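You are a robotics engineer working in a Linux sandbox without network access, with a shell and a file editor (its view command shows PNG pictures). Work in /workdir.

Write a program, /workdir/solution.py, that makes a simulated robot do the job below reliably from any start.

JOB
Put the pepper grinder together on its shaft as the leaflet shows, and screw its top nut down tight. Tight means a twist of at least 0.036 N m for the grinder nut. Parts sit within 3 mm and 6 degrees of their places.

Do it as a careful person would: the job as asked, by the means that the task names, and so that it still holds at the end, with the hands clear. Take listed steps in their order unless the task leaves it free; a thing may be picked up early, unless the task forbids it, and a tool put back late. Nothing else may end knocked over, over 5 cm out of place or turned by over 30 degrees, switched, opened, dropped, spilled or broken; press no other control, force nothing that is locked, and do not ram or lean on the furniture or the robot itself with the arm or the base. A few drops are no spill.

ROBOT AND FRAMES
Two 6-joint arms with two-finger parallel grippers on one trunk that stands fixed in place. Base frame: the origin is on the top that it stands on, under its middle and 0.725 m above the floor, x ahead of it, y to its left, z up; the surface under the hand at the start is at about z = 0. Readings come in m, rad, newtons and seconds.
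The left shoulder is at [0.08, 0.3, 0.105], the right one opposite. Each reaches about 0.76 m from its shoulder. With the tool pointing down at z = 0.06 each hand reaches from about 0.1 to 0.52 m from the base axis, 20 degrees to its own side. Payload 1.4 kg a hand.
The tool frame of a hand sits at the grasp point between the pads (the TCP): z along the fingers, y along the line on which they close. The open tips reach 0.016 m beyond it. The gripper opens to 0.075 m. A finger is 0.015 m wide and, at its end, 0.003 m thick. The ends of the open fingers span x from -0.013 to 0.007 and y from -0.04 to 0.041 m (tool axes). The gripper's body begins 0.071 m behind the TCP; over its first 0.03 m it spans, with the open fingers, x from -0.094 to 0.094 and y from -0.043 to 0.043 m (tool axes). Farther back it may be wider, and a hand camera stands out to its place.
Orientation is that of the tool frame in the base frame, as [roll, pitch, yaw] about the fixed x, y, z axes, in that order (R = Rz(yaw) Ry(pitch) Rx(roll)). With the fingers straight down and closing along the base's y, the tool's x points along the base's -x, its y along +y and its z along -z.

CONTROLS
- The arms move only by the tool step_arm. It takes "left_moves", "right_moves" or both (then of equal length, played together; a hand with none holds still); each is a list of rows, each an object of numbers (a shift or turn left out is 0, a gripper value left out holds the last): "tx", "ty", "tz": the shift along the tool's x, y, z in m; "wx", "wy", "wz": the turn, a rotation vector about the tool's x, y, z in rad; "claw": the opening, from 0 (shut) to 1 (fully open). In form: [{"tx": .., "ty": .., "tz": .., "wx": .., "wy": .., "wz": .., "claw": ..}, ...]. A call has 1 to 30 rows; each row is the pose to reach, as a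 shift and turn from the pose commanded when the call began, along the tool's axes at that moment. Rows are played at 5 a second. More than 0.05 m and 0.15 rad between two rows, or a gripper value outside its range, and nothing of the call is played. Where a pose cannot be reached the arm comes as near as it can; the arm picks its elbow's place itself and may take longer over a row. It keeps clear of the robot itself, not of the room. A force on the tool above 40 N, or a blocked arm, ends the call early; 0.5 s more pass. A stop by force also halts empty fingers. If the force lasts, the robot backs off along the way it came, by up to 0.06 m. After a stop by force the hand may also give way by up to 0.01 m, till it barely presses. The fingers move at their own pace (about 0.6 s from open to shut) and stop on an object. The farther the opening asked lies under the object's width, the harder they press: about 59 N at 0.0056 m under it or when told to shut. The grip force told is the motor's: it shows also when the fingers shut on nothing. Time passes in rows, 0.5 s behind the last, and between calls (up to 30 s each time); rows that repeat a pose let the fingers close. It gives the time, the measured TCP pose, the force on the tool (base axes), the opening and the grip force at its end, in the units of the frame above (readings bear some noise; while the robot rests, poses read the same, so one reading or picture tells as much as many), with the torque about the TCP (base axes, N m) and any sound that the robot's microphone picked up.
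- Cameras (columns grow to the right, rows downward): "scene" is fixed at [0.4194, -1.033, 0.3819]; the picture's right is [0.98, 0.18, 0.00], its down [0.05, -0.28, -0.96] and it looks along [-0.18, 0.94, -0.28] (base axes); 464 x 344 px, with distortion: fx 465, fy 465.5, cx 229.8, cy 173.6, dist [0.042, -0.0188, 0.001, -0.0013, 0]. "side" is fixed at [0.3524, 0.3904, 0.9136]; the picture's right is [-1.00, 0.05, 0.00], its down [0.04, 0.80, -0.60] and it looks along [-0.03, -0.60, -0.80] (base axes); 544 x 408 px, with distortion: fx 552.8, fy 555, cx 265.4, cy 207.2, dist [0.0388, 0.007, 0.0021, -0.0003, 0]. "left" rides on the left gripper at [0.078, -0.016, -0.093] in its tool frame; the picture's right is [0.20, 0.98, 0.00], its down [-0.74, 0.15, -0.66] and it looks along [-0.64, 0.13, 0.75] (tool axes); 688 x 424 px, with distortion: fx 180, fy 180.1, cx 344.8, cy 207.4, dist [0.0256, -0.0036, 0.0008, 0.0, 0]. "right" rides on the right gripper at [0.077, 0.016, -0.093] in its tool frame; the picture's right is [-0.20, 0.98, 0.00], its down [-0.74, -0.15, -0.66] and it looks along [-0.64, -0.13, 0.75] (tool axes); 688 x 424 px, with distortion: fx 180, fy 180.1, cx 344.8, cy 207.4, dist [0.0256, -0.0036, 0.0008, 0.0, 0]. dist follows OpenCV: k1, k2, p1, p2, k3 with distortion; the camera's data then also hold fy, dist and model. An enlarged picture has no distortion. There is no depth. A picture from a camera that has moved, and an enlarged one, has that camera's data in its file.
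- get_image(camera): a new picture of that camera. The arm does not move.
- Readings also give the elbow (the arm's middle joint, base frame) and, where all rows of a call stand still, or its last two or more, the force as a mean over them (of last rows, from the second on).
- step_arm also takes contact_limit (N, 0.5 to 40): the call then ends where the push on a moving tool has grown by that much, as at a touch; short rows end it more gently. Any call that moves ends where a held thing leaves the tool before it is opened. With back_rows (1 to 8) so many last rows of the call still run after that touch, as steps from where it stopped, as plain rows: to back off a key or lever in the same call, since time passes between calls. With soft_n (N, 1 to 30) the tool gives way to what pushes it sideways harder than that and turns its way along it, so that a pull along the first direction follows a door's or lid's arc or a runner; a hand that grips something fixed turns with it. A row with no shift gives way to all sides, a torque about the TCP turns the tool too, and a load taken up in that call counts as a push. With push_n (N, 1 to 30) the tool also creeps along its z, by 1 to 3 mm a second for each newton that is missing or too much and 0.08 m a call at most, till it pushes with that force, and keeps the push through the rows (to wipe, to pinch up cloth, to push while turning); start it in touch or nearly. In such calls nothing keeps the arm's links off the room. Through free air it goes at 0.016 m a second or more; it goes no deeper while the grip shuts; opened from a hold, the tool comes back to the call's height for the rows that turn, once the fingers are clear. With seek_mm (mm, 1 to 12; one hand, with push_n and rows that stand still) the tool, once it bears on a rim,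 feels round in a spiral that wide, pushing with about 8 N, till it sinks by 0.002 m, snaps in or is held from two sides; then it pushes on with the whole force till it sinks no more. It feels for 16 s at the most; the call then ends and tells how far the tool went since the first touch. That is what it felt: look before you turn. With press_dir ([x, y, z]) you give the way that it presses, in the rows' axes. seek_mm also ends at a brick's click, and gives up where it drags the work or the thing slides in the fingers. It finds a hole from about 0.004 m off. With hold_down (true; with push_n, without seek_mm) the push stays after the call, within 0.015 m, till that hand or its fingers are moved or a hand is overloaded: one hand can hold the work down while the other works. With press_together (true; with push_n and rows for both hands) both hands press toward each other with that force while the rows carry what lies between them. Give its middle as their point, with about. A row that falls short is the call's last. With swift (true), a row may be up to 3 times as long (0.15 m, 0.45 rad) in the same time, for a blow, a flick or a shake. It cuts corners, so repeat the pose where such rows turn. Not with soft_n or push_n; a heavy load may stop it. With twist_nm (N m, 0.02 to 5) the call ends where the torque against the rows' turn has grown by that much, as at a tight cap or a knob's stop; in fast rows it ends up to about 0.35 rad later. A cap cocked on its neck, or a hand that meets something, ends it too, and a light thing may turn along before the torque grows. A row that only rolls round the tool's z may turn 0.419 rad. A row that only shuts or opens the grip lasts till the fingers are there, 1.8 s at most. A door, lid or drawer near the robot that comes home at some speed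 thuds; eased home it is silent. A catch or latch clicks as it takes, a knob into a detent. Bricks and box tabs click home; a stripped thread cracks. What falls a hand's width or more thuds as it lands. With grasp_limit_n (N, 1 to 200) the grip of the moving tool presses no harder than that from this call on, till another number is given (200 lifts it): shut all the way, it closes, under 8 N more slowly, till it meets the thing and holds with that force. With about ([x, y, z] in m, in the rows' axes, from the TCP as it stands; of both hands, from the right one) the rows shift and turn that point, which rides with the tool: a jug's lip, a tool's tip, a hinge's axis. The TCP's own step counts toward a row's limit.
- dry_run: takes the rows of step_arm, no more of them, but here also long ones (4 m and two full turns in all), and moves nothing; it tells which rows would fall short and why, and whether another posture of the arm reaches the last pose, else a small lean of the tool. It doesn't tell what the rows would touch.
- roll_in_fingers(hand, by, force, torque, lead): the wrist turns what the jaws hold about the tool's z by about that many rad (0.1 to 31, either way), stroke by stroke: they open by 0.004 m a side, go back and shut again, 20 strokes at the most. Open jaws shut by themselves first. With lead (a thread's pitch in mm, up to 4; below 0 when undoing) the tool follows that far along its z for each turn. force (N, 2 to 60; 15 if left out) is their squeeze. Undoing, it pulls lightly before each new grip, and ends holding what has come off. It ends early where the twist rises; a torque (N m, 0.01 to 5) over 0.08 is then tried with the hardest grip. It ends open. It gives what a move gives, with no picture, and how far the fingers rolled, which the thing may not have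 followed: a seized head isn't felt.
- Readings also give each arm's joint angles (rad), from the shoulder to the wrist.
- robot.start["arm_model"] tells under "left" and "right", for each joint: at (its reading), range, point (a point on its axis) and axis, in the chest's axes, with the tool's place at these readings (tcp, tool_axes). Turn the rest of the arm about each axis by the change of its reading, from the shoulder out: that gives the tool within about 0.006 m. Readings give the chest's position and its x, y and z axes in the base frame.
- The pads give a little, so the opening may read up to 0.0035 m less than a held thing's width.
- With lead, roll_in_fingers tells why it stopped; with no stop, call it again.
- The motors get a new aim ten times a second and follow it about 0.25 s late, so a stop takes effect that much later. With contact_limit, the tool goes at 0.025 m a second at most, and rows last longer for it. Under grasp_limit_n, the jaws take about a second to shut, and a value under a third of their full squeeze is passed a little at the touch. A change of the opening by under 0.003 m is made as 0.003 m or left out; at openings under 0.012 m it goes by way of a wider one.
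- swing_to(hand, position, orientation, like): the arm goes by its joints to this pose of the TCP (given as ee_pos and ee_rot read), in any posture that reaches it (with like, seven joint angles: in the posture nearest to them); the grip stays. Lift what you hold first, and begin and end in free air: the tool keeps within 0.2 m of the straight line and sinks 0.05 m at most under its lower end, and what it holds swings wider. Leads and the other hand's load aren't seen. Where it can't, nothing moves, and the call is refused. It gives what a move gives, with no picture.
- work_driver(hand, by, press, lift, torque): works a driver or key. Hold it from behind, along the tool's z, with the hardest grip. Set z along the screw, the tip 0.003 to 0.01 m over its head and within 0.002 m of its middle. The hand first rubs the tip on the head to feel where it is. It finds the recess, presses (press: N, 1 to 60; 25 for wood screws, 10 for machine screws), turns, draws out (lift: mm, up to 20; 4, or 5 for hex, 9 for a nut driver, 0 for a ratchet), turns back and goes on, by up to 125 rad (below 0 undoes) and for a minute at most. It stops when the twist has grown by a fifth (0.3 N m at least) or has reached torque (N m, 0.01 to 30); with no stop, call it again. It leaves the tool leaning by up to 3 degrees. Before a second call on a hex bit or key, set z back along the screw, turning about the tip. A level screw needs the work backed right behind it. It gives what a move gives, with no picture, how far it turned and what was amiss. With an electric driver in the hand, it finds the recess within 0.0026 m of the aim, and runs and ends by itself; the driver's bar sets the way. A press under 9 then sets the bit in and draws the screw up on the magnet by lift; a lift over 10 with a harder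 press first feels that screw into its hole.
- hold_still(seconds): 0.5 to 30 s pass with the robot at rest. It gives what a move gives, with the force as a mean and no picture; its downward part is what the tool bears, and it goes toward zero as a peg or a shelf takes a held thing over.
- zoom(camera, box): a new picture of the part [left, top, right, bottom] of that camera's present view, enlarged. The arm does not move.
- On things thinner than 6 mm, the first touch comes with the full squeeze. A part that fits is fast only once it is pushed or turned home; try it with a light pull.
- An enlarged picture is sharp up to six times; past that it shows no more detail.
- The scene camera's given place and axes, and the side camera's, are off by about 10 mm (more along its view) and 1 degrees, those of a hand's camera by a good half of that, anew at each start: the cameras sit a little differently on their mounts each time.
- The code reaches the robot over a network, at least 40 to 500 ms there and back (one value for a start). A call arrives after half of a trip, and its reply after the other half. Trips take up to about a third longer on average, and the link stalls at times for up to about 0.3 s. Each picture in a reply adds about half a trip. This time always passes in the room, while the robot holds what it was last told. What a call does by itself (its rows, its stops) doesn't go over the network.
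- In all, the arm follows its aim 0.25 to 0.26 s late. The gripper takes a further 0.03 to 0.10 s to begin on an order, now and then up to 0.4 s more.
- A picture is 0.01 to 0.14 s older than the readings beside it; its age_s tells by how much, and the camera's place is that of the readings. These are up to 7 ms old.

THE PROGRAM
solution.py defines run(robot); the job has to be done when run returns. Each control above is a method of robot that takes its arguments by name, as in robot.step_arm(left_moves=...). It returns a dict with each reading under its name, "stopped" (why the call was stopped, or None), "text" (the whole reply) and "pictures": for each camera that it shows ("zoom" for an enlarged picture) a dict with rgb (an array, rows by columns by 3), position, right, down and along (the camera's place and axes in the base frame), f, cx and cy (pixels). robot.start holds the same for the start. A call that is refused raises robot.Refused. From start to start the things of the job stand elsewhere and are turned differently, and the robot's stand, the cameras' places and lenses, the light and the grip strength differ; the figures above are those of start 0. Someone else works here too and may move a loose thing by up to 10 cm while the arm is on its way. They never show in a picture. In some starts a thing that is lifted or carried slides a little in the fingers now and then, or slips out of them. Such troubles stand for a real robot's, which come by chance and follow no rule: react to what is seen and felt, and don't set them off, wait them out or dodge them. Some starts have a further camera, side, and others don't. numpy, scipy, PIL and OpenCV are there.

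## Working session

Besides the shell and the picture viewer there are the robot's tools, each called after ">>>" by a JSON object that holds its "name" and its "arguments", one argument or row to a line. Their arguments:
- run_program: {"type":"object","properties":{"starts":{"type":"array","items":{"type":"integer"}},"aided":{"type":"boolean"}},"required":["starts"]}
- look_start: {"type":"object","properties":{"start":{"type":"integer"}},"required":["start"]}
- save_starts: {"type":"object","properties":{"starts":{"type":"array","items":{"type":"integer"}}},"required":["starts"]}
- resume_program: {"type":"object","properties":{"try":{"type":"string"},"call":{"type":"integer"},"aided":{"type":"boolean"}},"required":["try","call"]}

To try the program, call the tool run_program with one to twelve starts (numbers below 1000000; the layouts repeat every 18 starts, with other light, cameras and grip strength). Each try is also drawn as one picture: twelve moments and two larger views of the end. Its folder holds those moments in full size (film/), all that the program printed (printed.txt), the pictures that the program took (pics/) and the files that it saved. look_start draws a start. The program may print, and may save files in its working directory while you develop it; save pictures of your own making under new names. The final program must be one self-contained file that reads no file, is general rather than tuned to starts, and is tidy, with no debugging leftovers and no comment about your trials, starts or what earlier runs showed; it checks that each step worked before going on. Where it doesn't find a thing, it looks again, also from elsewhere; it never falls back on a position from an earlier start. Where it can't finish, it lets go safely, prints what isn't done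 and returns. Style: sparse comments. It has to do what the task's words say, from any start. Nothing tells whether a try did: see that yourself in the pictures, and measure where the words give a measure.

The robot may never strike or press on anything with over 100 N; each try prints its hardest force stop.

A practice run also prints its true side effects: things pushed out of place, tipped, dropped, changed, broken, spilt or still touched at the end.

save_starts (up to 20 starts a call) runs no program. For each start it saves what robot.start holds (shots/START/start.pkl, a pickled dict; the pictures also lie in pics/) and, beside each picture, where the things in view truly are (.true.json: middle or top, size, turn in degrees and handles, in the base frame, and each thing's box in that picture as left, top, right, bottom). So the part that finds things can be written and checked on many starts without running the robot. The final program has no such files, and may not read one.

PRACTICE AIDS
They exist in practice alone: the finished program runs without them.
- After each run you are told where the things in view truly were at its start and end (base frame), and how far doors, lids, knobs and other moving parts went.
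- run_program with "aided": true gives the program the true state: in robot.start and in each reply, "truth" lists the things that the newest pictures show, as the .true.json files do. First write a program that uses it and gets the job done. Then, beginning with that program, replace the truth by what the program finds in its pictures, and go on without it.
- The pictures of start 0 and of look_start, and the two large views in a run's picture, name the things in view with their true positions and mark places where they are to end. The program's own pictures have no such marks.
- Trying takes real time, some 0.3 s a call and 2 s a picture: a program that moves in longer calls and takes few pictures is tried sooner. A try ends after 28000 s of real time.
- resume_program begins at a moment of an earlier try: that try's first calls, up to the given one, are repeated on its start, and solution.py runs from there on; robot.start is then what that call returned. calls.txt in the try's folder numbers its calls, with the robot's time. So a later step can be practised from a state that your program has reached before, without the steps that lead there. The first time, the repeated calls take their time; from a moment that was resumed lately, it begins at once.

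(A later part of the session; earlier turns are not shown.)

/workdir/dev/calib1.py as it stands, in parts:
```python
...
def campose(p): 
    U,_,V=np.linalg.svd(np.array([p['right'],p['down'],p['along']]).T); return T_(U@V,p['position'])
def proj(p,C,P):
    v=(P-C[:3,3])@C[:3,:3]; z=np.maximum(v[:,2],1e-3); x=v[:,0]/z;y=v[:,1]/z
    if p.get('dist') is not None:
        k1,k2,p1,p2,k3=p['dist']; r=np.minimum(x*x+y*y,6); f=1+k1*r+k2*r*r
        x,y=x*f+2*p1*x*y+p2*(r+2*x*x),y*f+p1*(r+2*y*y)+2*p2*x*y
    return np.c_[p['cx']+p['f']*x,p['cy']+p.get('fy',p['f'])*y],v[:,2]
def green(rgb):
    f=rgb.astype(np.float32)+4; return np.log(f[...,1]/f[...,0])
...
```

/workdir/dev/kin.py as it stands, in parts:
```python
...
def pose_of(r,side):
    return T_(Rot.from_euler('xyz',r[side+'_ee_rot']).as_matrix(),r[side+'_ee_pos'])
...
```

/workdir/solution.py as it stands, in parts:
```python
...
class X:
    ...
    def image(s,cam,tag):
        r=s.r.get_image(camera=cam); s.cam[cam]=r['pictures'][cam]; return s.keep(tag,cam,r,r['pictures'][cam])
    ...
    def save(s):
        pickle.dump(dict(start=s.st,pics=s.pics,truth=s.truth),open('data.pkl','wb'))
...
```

View /workdir/dev/m.png

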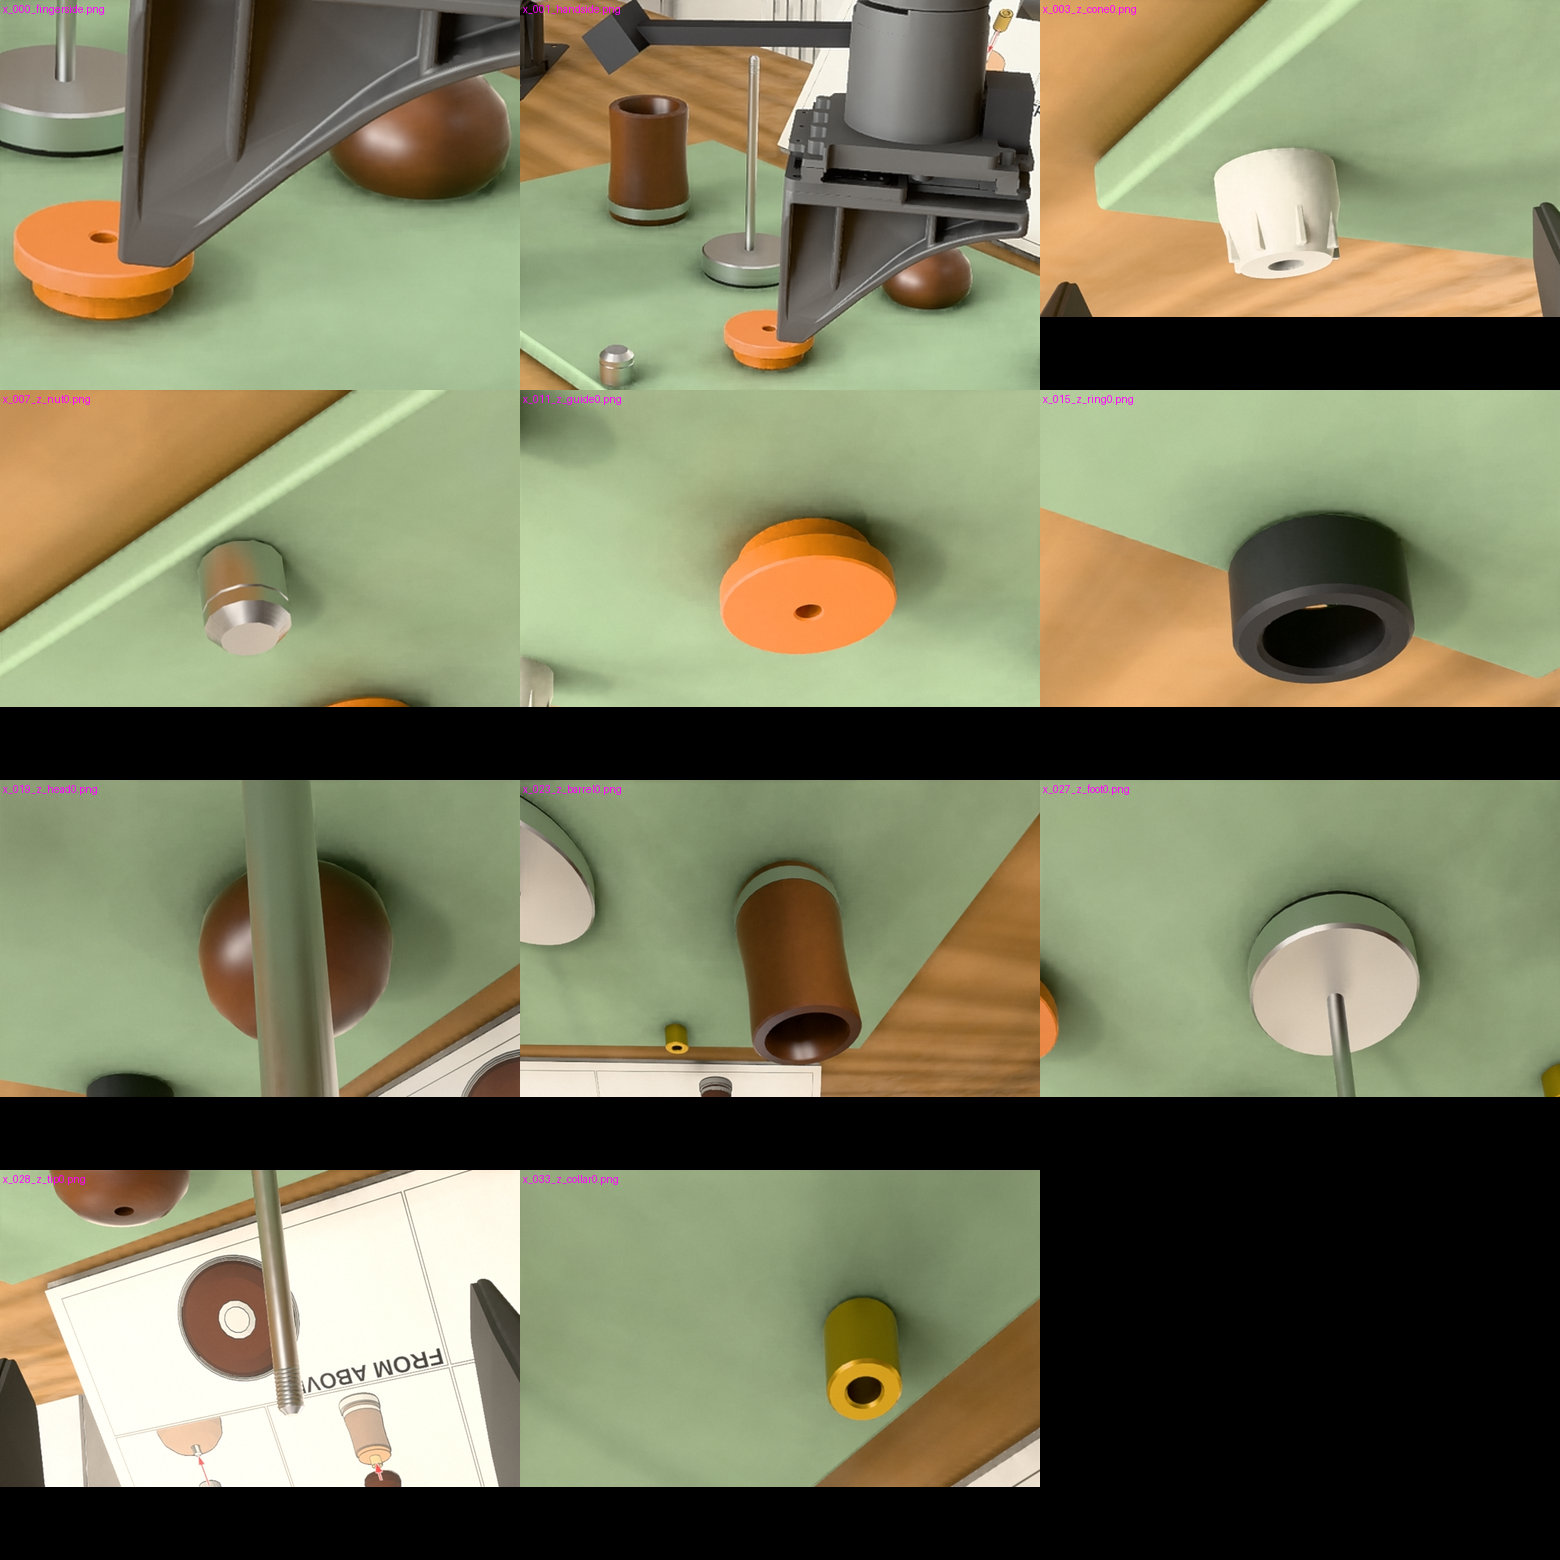

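View /workdir/dev/m2.png

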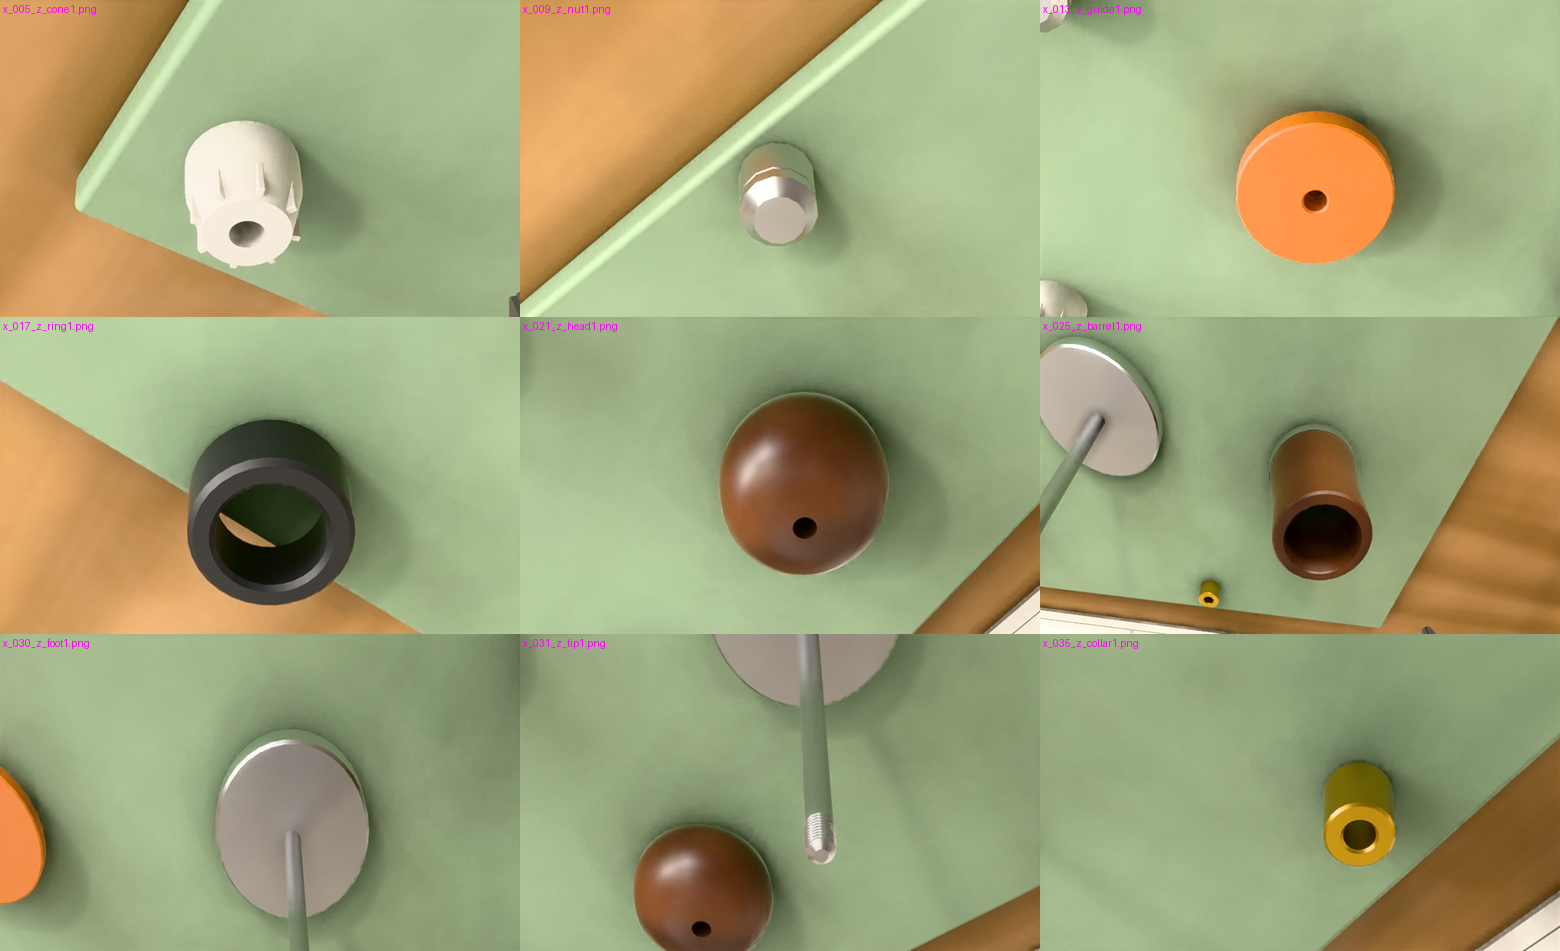

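```bash
cd /workdir; mkdir -p dev/src
cat > dev/src/a_base.py <<'E'
"""Assembles the pepper grinder on its shaft and screws the nut tight.

The hand cameras find the board, calibrate the soft arms on its edges and locate each part by
fitting its outline. Lengths are in metres; poses are 4x4 matrices in the board-anchored base frame.
"""
import cv2
import numpy as np
from scipy import ndimage
from scipy.spatial.transform import Rotation

MM = 1e-3
DEG = np.pi / 180
UP = np.array([0.0, 0.0, 1.0])


class Trouble(Exception):
    """A step that did not work out."""


def unit(v):
    v = np.asarray(v, float)
    return v / (np.linalg.norm(v, axis=-1, keepdims=True) + 1e-12)


def rot(v):
    return Rotation.from_rotvec(v).as_matrix()


def rotvec(R):
    return Rotation.from_matrix(R).as_rotvec()


def pose(R=np.eye(3), p=(0, 0, 0)):
    T = np.eye(4)
    T[:3, :3], T[:3, 3] = R, p
    return T


def inv(T):
    return pose(T[:3, :3].T, -T[:3, :3].T @ T[:3, 3])


def apply(T, points):
    return np.asarray(points) @ T[:3, :3].T + T[:3, 3]


def nudged(T, d):
    """T shifted by d[:3] and turned by d[3:] about its own origin, both in world axes."""
    return pose(rot(d[3:]) @ T[:3, :3], T[:3, 3] + d[:3])


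def offset(T, origin):
    """The d for which nudged(origin, d) is T."""
    return np.r_[T[:3, 3] - origin[:3, 3], rotvec(T[:3, :3] @ origin[:3, :3].T)]


def shifted(T, d):
    return pose(T[:3, :3], T[:3, 3] + d)


def turn_between(a, b):
    """The shortest rotation that takes direction a to direction b."""
    axis = np.cross(a, b)
    if np.linalg.norm(axis) < 1e-9:
        axis = np.cross(a, [0.6, 0.8, 0.0])
    return rot(unit(axis) * angle(a, b))


def angle(a, b):
    return float(np.arccos(np.clip(unit(a) @ unit(b), -1, 1)))


def heading(a):
    return np.array([np.cos(a), np.sin(a), 0.0])


def spread(*sigmas):
    return np.diag(np.square(np.hstack(sigmas).astype(float)))
E
cat > dev/src/b_shapes.py <<'E'


class Lathe:
    """A body of revolution about z. The profile (r, z in mm) runs outward from the bottom."""

    def __init__(self, profile, bands=()):
        self.profile = np.array(profile, float) * MM
        self.radius, self.height = self.profile.max(0)
        self.profile[:, 1] -= self.height / 2
        self.bound = np.hypot(self.radius, self.height / 2)
        self.step = np.roll(self.profile, -1, 0) - self.profile
        self.normal = unit(self.step[:, ::-1] * [1, -1])
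        before = np.roll(self.normal, 1, 0)
        self.bend = np.arctan2(before[:, 0] * self.normal[:, 1] - before[:, 1] * self.normal[:, 0],
                               (before * self.normal).sum(1))
        self.crease = np.abs(self.bend) > 32 * DEG
        self.crease[list(bands)] = True
        self.cell = 0.1 * MM
        self.corner = np.array([0, -self.height / 2 - MM])
        solid = np.zeros((int(self.height / self.cell) + 21, int(self.radius / self.cell) + 11), np.uint8)
        cv2.fillPoly(solid, [np.round((self.profile - self.corner) / self.cell).astype(np.int32)], 1)
        self.solid = cv2.erode(solid, np.ones((5, 5), np.uint8)) > 0

    def contains(self, points):
        r = np.hypot(points[..., 0], points[..., 1]) / self.cell
        z = (points[..., 2] - self.corner[1]) / self.cell
        rows, columns = self.solid.shape
        return self.solid[np.clip(z + 0.5, 0, rows - 1).astype(int), np.clip(r + 0.5, 0, columns - 1).astype(int)]

    def hides(self, points, eye):
        ray = unit(eye - points)
        a = (ray[:, :2] ** 2).sum(1) + 1e-12
        b = (ray[:, :2] * points[:, :2]).sum(1) / a
        reach = b * b - ((points[:, :2] ** 2).sum(1) - self.radius ** 2) / a
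        root = np.sqrt(np.maximum(reach, 0))
        ends = (np.array([-0.5, 0.5]) * self.height - points[:, 2:]) / (ray[:, 2:] + 1e-12)
        near = np.maximum(np.maximum(-b - root, ends.min(1)), 0)
        far = np.minimum(np.minimum(root - b, ends.max(1)), np.linalg.norm(eye - points, axis=1))
        t = near[:, None] + (far - near)[:, None] * np.linspace(0.01, 0.99, 40)
        return (far > near) & self.contains(points[:, None] + t[..., None] * ray[:, None]).any(1)

    def edges(self, eye, gap):
        """Points, tangents and outward normals (zero on creases) of the edges seen from eye."""
        rho, facing = np.hypot(eye[0], eye[1]) + 1e-9, np.arctan2(eye[1], eye[0])
        (r, z), (nr, nz) = self.profile.T, self.normal.T
        limb = (nr * r + nz * (z - eye[2])) / (rho * np.where(np.abs(nr) < 1e-9, 1e-9, nr))
        counts = np.where(r > 0, np.maximum(np.round(2 * np.pi * r / gap), 8), 0).astype(int)
        i = np.repeat(np.arange(len(r)), counts)
        a = np.hstack([(np.arange(n) + 0.5) * 2 * np.pi / max(n, 1) for n in counts])
        front = [nr[k] * (rho * np.cos(a) - r[k]) + nz[k] * (eye[2] - z[k]) > 0 for k in (i - 1, i)]
        rim = (front[0] != front[1]) & (self.bend[i] > 0)
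        keep = rim | (front[0] & front[1] & self.crease[i])
        i, a, rim = i[keep], a[keep], rim[keep]
        sides = np.flatnonzero((nr > 0.05) & (np.abs(limb) < 1) & (r + self.step[:, 0] / 2 > 0))
        counts = np.round(np.linalg.norm(self.step[sides], axis=1) / gap).astype(int)
        j = np.tile(np.repeat(sides, counts), 2)
        along = np.tile(np.hstack([(np.arange(n) + 0.5) / max(n, 1) for n in counts] + [[]]), 2)
        b = np.arccos(limb[j]) * np.repeat([1, -1], len(j) // 2)

        def spun(rz, turn):
            return np.c_[rz[:, :1] * np.c_[np.cos(turn + facing), np.sin(turn + facing)], rz[:, 1]]

        points = np.r_[spun(self.profile[i], a), spun(self.profile[j] + along[:, None] * self.step[j], b)]
        tangents = np.r_[spun(np.tile([1.0, 0], (len(i), 1)), a + np.pi / 2), spun(unit(self.step[j]), b)]
        outward = np.r_[spun((self.normal[i] + self.normal[i - 1]) * rim[:, None], a), spun(self.normal[j], b)]
        seen = ~self.hides(points, eye)
        self.debug = np.r_[i, j + along][seen]
        return points[seen], tangents[seen], outward[seen]
E
cat > dev/geo1.py <<'E'
import sys; sys.path.insert(0,'dev')
import calib1, pickle, numpy as np, cv2
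d=pickle.load(open('runs/007_start0/data.pkl','rb'))
# zoom vs full pixel convention
full=None
for e in d['pics']:
    if e['tag'].startswith('full'): full=e['pic']
    elif e['tag'].startswith('z_') and full is not None:
        z=e['pic']; H,W=z['rgb'].shape[:2]
        u,v=np.meshgrid(np.arange(W),np.arange(H)); P=np.c_[((u-z['cx'])/z['f']).ravel(),((v-z['cy'])/z['f']).ravel(),np.ones(H*W)]
        m=calib1.proj(full,np.eye(4),P)[0].reshape(H,W,2).astype(np.float32)
        a=cv2.remap(full['rgb'],m[...,0],m[...,1],cv2.INTER_CUBIC).astype(np.float32).mean(2); k=z['f']/full['f']
        b=cv2.GaussianBlur(z['rgb'].astype(np.float32).mean(2),(0,0),k*.7)
        w=np.eye(2,3,dtype=np.float32); cc,w=cv2.findTransformECC(a,b,w,cv2.MOTION_TRANSLATION)
        print(e['tag'],z['rgb'].shape,round(k,2),'shift in full px',w[:,2]/k,round(cc,3),'mean',full['rgb'][int(m[H//2,W//2,1])-20:int(m[H//2,W//2,1])+20].mean().round(),a.mean().round(),b.mean().round(), np.abs(np.array(z['along'])-full['along']).max())
E
python3 dev/geo1.py
```

```text
z_cone0 (420, 688, 3) 5.95 shift in full px [0.52 0.56] 0.972 mean 125.0 124.0 162.0 0.0003999999999999837
z_cone1 (420, 688, 3) 5.96 shift in full px [ 0.44 -0.13] 0.982 mean 143.0 149.0 159.0 0.00020000000000000573
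z_nut0 (420, 688, 3) 6.06 shift in full px [0.54 0.47] 0.976 mean 108.0 118.0 151.0 0.0
z_nut1 (420, 688, 3) 6.01 shift in full px [0.46 0.39] 0.963 mean 108.0 120.0 165.0 0.0024000000000000687
z_guide0 (420, 688, 3) 4.52 shift in full px [0.28 0.22] 0.984 mean 129.0 119.0 160.0 0.00020000000000000573
z_guide1 (420, 688, 3) 4.52 shift in full px [0.39 0.26] 0.976 mean 134.0 125.0 166.0 9.999999999998899e-05
z_ring0 (420, 688, 3) 5.99 shift in full px [0.43 0.6 ] 0.996 mean 133.0 102.0 140.0 0.00020000000000000573
z_ring1 (420, 688, 3) 6.06 shift in full px [0.39 0.58] 0.992 mean 126.0 98.0 145.0 0.0006999999999999784
z_head0 (420, 688, 3) 4.52 shift in full px [0.95 0.79] 0.982 mean 161.0 112.0 123.0 0.0007000000000000062
z_head1 (420, 688, 3) 4.54 shift in full px [0.5  0.54] 0.982 mean 146.0 107.0 140.0 0.0005999999999999894
z_barrel0 (420, 688, 3) 2.64 shift in full px [0.18 0.54] 0.973 mean 95.0 101.0 123.0 0.0003999999999999837
z_barrel1 (420, 688, 3) 2.64 shift in full px [0.13 0.47] 0.975 mean 87.0 94.0 135.0 9.999999999998899e-05
z_foot0 (420, 688, 3) 4.53 shift in full px [0.26 0.34] 0.97 mean 111.0 121.0 144.0 0.00019999999999997797
z_tip0 (420, 688, 3) 5.94 shift in full px [0.44 0.52] 0.987 mean 161.0 184.0 200.0 0.0002999999999999947
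z_foot1 (420, 688, 3) 4.55 shift in full px [0.07 0.37] 0.97 mean 113.0 115.0 143.0 0.00020000000000000573
z_tip1 (420, 688, 3) 6.01 shift in full px [0.2  0.11] 0.974 mean 123.0 115.0 135.0 0.00020000000000000573
z_collar0 (420, 688, 3) 6.03 shift in full px [0.57 0.52] 0.976 mean 136.0 110.0 132.0 0.00020000000000000573
z_collar1 (420, 688, 3) 6.01 shift in full px [0.14 0.61] 0.987 mean 140.0 107.0 135.0 0.0006000000000000033
```

```bash
cd /workdir
cat > dev/src/d_vision.py <<'E'


class Estimate:
    """A pose with the covariance of its offset."""

    def __init__(self, T, cov=None, shape=None):
        self.T, self.cov, self.shape = T, cov, shape

    @property
    def at(self):
        return self.T[:3, 3]

    @property
    def axis(self):
        return self.T[:3, 2]

    def copy(self, cov=None):
        return Estimate(self.T, self.cov if cov is None else cov, self.shape)


def camera_pose(picture):
    axes = np.array([picture["right"], picture["down"], picture["along"]]).T
    return pose(Rotation.from_matrix(axes).as_matrix(), picture["position"])


def sample(image, pixels):
    flat = pixels.reshape(-1, pixels.shape[-2], 2).astype(np.float32)
    values = cv2.remap(image, flat, None, cv2.INTER_LINEAR, borderMode=cv2.BORDER_REPLICATE)
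    return values.reshape(pixels.shape[:-1] + image.shape[2:])


class View:
    """An undistorted picture, the camera that took it and the things that may block its sight."""

    def __init__(self, picture, camera, blockers=()):
        self.camera, self.blockers = camera, list(blockers)
        self.f = np.array([picture["f"], picture.get("fy", picture["f"])], float)
        self.c = np.array([picture["cx"], picture["cy"]], float) - 0.5
        self.rgb = np.ascontiguousarray(picture["rgb"], np.uint8)
        if picture.get("dist") is not None:
            K = np.array([[self.f[0], 0, self.c[0]], [0, self.f[1], self.c[1]], [0, 0, 1]])
            maps = cv2.initUndistortRectifyMap(K, np.array(picture["dist"], float), None, K,
                                               self.rgb.shape[1::-1], cv2.CV_32FC1)
            self.rgb = cv2.remap(self.rgb, *maps, cv2.INTER_CUBIC, borderMode=cv2.BORDER_REPLICATE)
        self.size = np.array(self.rgb.shape[1::-1])
        root = np.sqrt(cv2.GaussianBlur(self.rgb.astype(np.float32), (0, 0), 0.8) / 255 + 0.02)
        light = root.mean(2, keepdims=True)
        self.tones = np.dstack([light, 2 * (root - light)])

    def project(self, points):
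        local = apply(inv(self.camera.T), points)
        return self.c + self.f * local[..., :2] / np.maximum(local[..., 2:], 1e-3)

    def rays(self, pixels):
        flat = (np.asarray(pixels, float) - self.c) / self.f
        return unit(np.concatenate([flat, np.ones_like(flat[..., :1])], -1) @ self.camera.T[:3, :3].T)

    def shows(self, points, border=3):
        pixels = self.project(points)
        seen = ((pixels > border) & (pixels < self.size - 1 - border)).all(-1)
        return seen & ((points - self.camera.at) @ self.camera.axis > 0.02)

    def scale(self, point):
        """Pixels per metre at that point."""
        return self.f[0] / max((point - self.camera.at) @ self.camera.axis, 0.03)

    def unblocked(self, points, others):
        seen = self.shows(points)
        for other in others:
            back = inv(other.T)
            if seen.any():
                seen[seen] = ~other.shape.hides(apply(back, points[seen]), apply(back, self.camera.at))
        return seen

    def outline(self, body, others=(), gap=4.0):
        """The visible edges of a body: points in space, their pixels and the normals there."""
        eye = apply(inv(body.T), self.camera.at)
        points, tangents, outward = body.shape.edges(eye, gap / self.scale(body.at))
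        points, R = apply(body.T, points), body.T[:3, :3]
        seen = self.unblocked(points, [b for b in (*others, *self.blockers) if b is not body])
        self.debug = seen
        points, tangents, outward = points[seen], tangents[seen] @ R.T, outward[seen] @ R.T
        pixels = self.project(points)
        normals = unit(self.project(points + 1e-4 * tangents) - pixels)[:, ::-1] * [1, -1]
        side = ((self.project(points + 1e-4 * outward) - pixels) * normals).sum(1)
        return points, pixels, normals * np.where(side < 0, -1, 1)[:, None]

    def contrast(self, pixels, normals, reach):
        """How strongly an edge of that direction shows at each step along the normals."""
        steps = np.arange(-reach - 1.5, reach + 1.6, 0.5)
        line = pixels[:, None] + steps[:, None] * normals[:, None]
        aside = normals[:, None, ::-1] * [1.5, -1.5]
        left, middle, right = (sample(self.tones, line + k * aside) for k in (-1, 0, 1))
        mean = (left + middle + right) / 3
        across = np.linalg.norm(mean[:, 4:] - mean[:, :-4], axis=2) / 2
        along = np.linalg.norm(left - right, axis=2)[:, 2:-2] / 3
        return steps[2:-2], across, along

    def find_edges(self, pixels, normals, reach):
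        """The shift to the likeliest edge along each normal, and how clear that edge is (0 to 1)."""
        steps, across, along = self.contrast(pixels, normals, reach)
        before, here, after = across[:, :-2], across[:, 1:-1], across[:, 2:]
        net = np.maximum(here - 1.5 * along[:, 1:-1] - 0.002, 0)
        clear = net / (net + 0.008) * ((here >= before) & (here > after))
        best = (clear * np.exp(-0.7 * (steps[1:-1] / reach) ** 2)).argmax(1)
        pick = (np.arange(len(best)), best)
        fine = (after - before)[pick] / np.maximum((2 * here - before - after)[pick], 1e-9) / 4
        return steps[1:-1][best] + np.clip(fine, -0.25, 0.25), clear[pick]


def fit(views, bodies, reaches=(6, 4, 3, 2, 2)):
    """Moves cameras and bodies, each within its covariance, till the outlines lie on the edges."""
    free = [e for e in dict.fromkeys([v.camera for v in views] + list(bodies)) if e.cov is not None]
    slot = {e: slice(6 * k, 6 * k + 6) for k, e in enumerate(free)}
    origin = [e.T for e in free]
    prior = np.zeros((6 * len(free),) * 2)
    for e in free:
        prior[slot[e], slot[e]] = np.linalg.inv(e.cov + spread([1e-5] * 6))
    information = prior
    for reach in reaches:
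        rows, shifts, weights = [], [], []
        for view in views:
            for body in bodies:
                points, pixels, normals = view.outline(body, bodies)
                if len(points) < 4:
                    continue
                shift, clear = view.find_edges(pixels, normals, reach)
                local = apply(inv(view.camera.T), points)
                slope = normals * view.f / local[:, 2:]
                slope = np.c_[slope, -(slope * local[:, :2]).sum(1) / local[:, 2]] @ view.camera.T[:3, :3].T
                J = np.zeros((len(points), len(prior)))
                for e, sign in ((body, 1), (view.camera, -1)):
                    if e in slot:
                        J[:, slot[e]] = sign * np.c_[slope, np.cross(points - e.at, slope)]
                rows.append(J)
                shifts.append(shift)
                weights.append(clear ** 2 * min(1, 40 / len(points)) / 0.4 ** 2)
        if not rows:
            break
        J, shift, weight = np.vstack(rows), np.hstack(shifts), np.hstack(weights)
        pull = prior @ np.hstack([offset(T, e.T) for T, e in zip(origin, free)])
        step = np.zeros(len(prior))
        for width in np.geomspace(reach, max(reach / 5, 0.5), 5):
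            robust = weight / (1 + ((shift - J @ step) / width) ** 2) ** 2
            information = prior + (J.T * robust) @ J
            step = np.linalg.solve(information, pull + J.T @ (robust * shift))
        for e in free:
            e.T = nudged(e.T, step[slot[e]])
    cov = np.linalg.inv(information)
    for e in free:
        e.cov = cov[slot[e], slot[e]]


def support(view, body, others=()):
    """The share of a body's visible edges that the picture bears out, and their number."""
    points, pixels, normals = view.outline(body, others)
    if len(points) < 4:
        return 0.0, 0
    shift, clear = view.find_edges(pixels, normals, 2)
    return float((clear * np.exp(-(shift / 1.5) ** 4)).mean()), len(points)
E
cat > dev/src/c_parts.py <<'E'


SHAPES = {
    "cone": Lathe([(3.5, 0), (12, 0), (12, 8), (9, 19), (3.5, 19)]),
    "ring": Lathe([(13, 0), (19, 0), (19, 15.5), (17.5, 17), (13, 17)]),
    "barrel": Lathe([(20, 0), (26, 0), (26, 3), (26, 9), (25, 22), (24.3, 40), (25, 58), (26, 73.5), (24.5, 75), (20, 75)], bands=(2, 3)),
    "guide": Lathe([(3.5, 0), (18, 0), (18, 9), (24, 9), (24, 15.3), (23.3, 16), (3.5, 16)]),
    "collar": Lathe([(3.5, 0), (8, 0), (8, 15.2), (7.2, 16), (3.5, 16)]),
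    "head": Lathe([(3.5, 0), (17, 0), (22, 3.5), (25, 8), (26, 13), (25, 18), (22, 23), (17, 27), (10, 30), (3.5, 31)]),
    "nut": Lathe([(3.5, 0), (8.85, 0), (8.85, 10.5), (8.85, 14), (5.5, 17), (0, 17), (0, 12), (3.5, 12)], bands=(2,)),
    "foot": Lathe([(0, 0), (29, 0), (29, 11), (28, 12), (3, 12), (3, 134.5), (1.6, 136), (0, 136)]),
}
E
cat > dev/build.sh <<'E'
#!/bin/bash
# usage: build.sh [extra files appended]
cd /workdir; cat dev/src/*.py > dev/sol.py; cat dev/sol.py "$@" > solution.py
E
chmod +x dev/build.sh; cat dev/src/*.py > dev/sol.py
cat > dev/dbg.py <<'E'
import cv2, numpy as np
from PIL import Image
def draw(view,bodies,k=1,crop=None,flip=True,text=None,gap=5):
    im=cv2.resize(view.rgb,None,fx=k,fy=k,interpolation=cv2.INTER_CUBIC); allp=[]
    for b in bodies:
        P,u,n=view.outline(b,bodies,gap=gap)
        if not len(P): continue
        s,c=view.find_edges(u,n,2); allp.append(u)
        for p,ss,cc in zip(u,s,c):
            cv2.circle(im,tuple(np.round(((p+.5)*k-.5)*8).astype(int)),int(8*max(1,k*.5)),(0,0,255) if cc>.3 and abs(ss)<1.2 else (255,0,0),-1,cv2.LINE_AA,3)
    if crop is not None:
        c=(view.project(np.array(crop[0],float))*k).astype(int); h=crop[1]; im=cv2.copyMakeBorder(im,h,h,h,h,cv2.BORDER_CONSTANT); c=np.clip(c,0,np.array(im.shape[1::-1])-2*h); im=im[c[1]:c[1]+2*h,c[0]:c[0]+2*h]
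    if flip: im=im[::-1,::-1].copy()
    if text: cv2.putText(im,text,(4,14),0,.45,(255,0,255),1,cv2.LINE_AA)
    return im
def grid(ims,cols,out):
    H=max(i.shape[0] for i in ims);W=max(i.shape[1] for i in ims);R=(len(ims)+cols-1)//cols
    M=np.zeros((H*R,W*cols,3),np.uint8)
    for k,i in enumerate(ims): M[(k//cols)*H:(k//cols)*H+i.shape[0],(k%cols)*W:(k%cols)*W+i.shape[1]]=i
    Image.fromarray(M).save(out)
E
cat > dev/geo2.py <<'E'
import sys; sys.path.insert(0,'dev')
from sol import *
import calib1, pickle, dbg
np.set_printoptions(precision=2,suppress=True,linewidth=200)
d=pickle.load(open('runs/007_start0/data.pkl','rb')); b=d['truth']['grinder board']
B=pose(rot([0,0,np.radians(b['yaw'])]),b['centre'][:2]+[0])
TR={n.split()[1]:t for n,t in d['truth'].items()}
out=[]
for e in d['pics']:
    if e['tag'].startswith('full'):
        p=dict(e['pic']); p['cx']-=.5; p['cy']-=.5; C,sd,*_=calib1.fit(p,B); C0=camera_pose(p); print(e['tag'],sd[:3]*1e3,np.degrees(sd[3:]))
    elif e['tag'].startswith('z_'):
        out.append((e['tag'],e['pic'],C@inv(C0)@camera_pose(e['pic'])))
pickle.dump((out,TR),open('dev/geo.pkl','wb'))
E
python3 dev/geo2.py
```

```text
full_cone0 [11.23  8.64  3.32] [0.89 0.33 0.91]
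full_cone1 [9. 9. 9.] [3.44 3.44 3.44]
full_nut0 [1.7  1.58 0.48] [0.14 0.09 0.15]
full_nut1 [0.68 0.66 0.28] [0.07 0.07 0.05]
full_guide0 [0.83 1.   0.42] [0.09 0.1  0.04]
full_guide1 [0.28 0.77 0.42] [0.1  0.09 0.06]
full_ring0 [8.08 7.83 4.23] [1.31 0.25 1.4 ]
full_ring1 [6.43 7.79 6.67] [1.64 0.36 0.84]
full_head0 [0.72 1.78 0.72] [0.23 0.07 0.27]
full_head1 [0.37 0.73 0.31] [0.12 0.07 0.07]
full_barrel0 [6.25 4.98 5.55] [0.29 1.   0.89]
full_barrel1 [2.07 0.91 1.51] [0.1  0.33 0.19]
full_foot0 [0.34 0.61 0.24] [0.06 0.06 0.05]
full_foot1 [0.36 1.   0.21] [0.11 0.07 0.04]
full_collar0 [9.06 9.09 7.32] [0.97 0.44 0.89]
full_collar1 [7.92 8.23 7.73] [1.02 0.54 0.69]
```

```bash
cd /workdir; cat > dev/geo3.py <<'E'
import sys; sys.path.insert(0,'dev')
from sol import *
import pickle, dbg
from kin import pose_of
# rectify the gripper's side and back views onto tool planes, with a 10 mm grid
def rect(e,origin,ax,ay,xr,yr,k=4000):
    p=e['pic']; v=View(p,Estimate(camera_pose(p))); T=pose_of(e['read'],'right')
    X,Y=np.meshgrid(np.arange(*xr,1/k),np.arange(*yr,1/k))
    P=np.array(origin)+X[...,None]*np.array(ax)+Y[...,None]*np.array(ay)
    im=sample(v.rgb,v.project(apply(T,P))).copy()
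    im=(255*(im/255.)**.7).astype(np.uint8)
    for x in np.arange(np.ceil(xr[0]*100),xr[1]*100):
        c=int((x/100-xr[0])*k); im[::3,c]=(255,0,0) if x==0 else (0,0,255); cv2.putText(im,str(int(x)),(c+2,12),0,.4,(255,0,0))
    for y in np.arange(np.ceil(yr[0]*100),yr[1]*100):
        c=int((y/100-yr[0])*k); im[c,::3]=(255,0,0) if y==0 else (0,0,255); cv2.putText(im,str(int(y)),(2,c+12),0,.4,(255,0,0))
    return im
d=pickle.load(open('runs/007_start0/data.pkl','rb')); d6=pickle.load(open('runs/006_start0/data.pkl','rb'))
a=rect(d['pics'][1],[0,-.012,0],[-1,0,0],[0,0,1],(-.11,.12),(-.14,.035),3400)
b=rect(d6['pics'][5],[0.007,0,0],[0,1,0],[0,0,1],(-.10,.10),(-.14,.035),3400)
dbg.grid([a,b],2,'dev/m.png')
E
python3 dev/geo3.py
```

```text
(no output)
```

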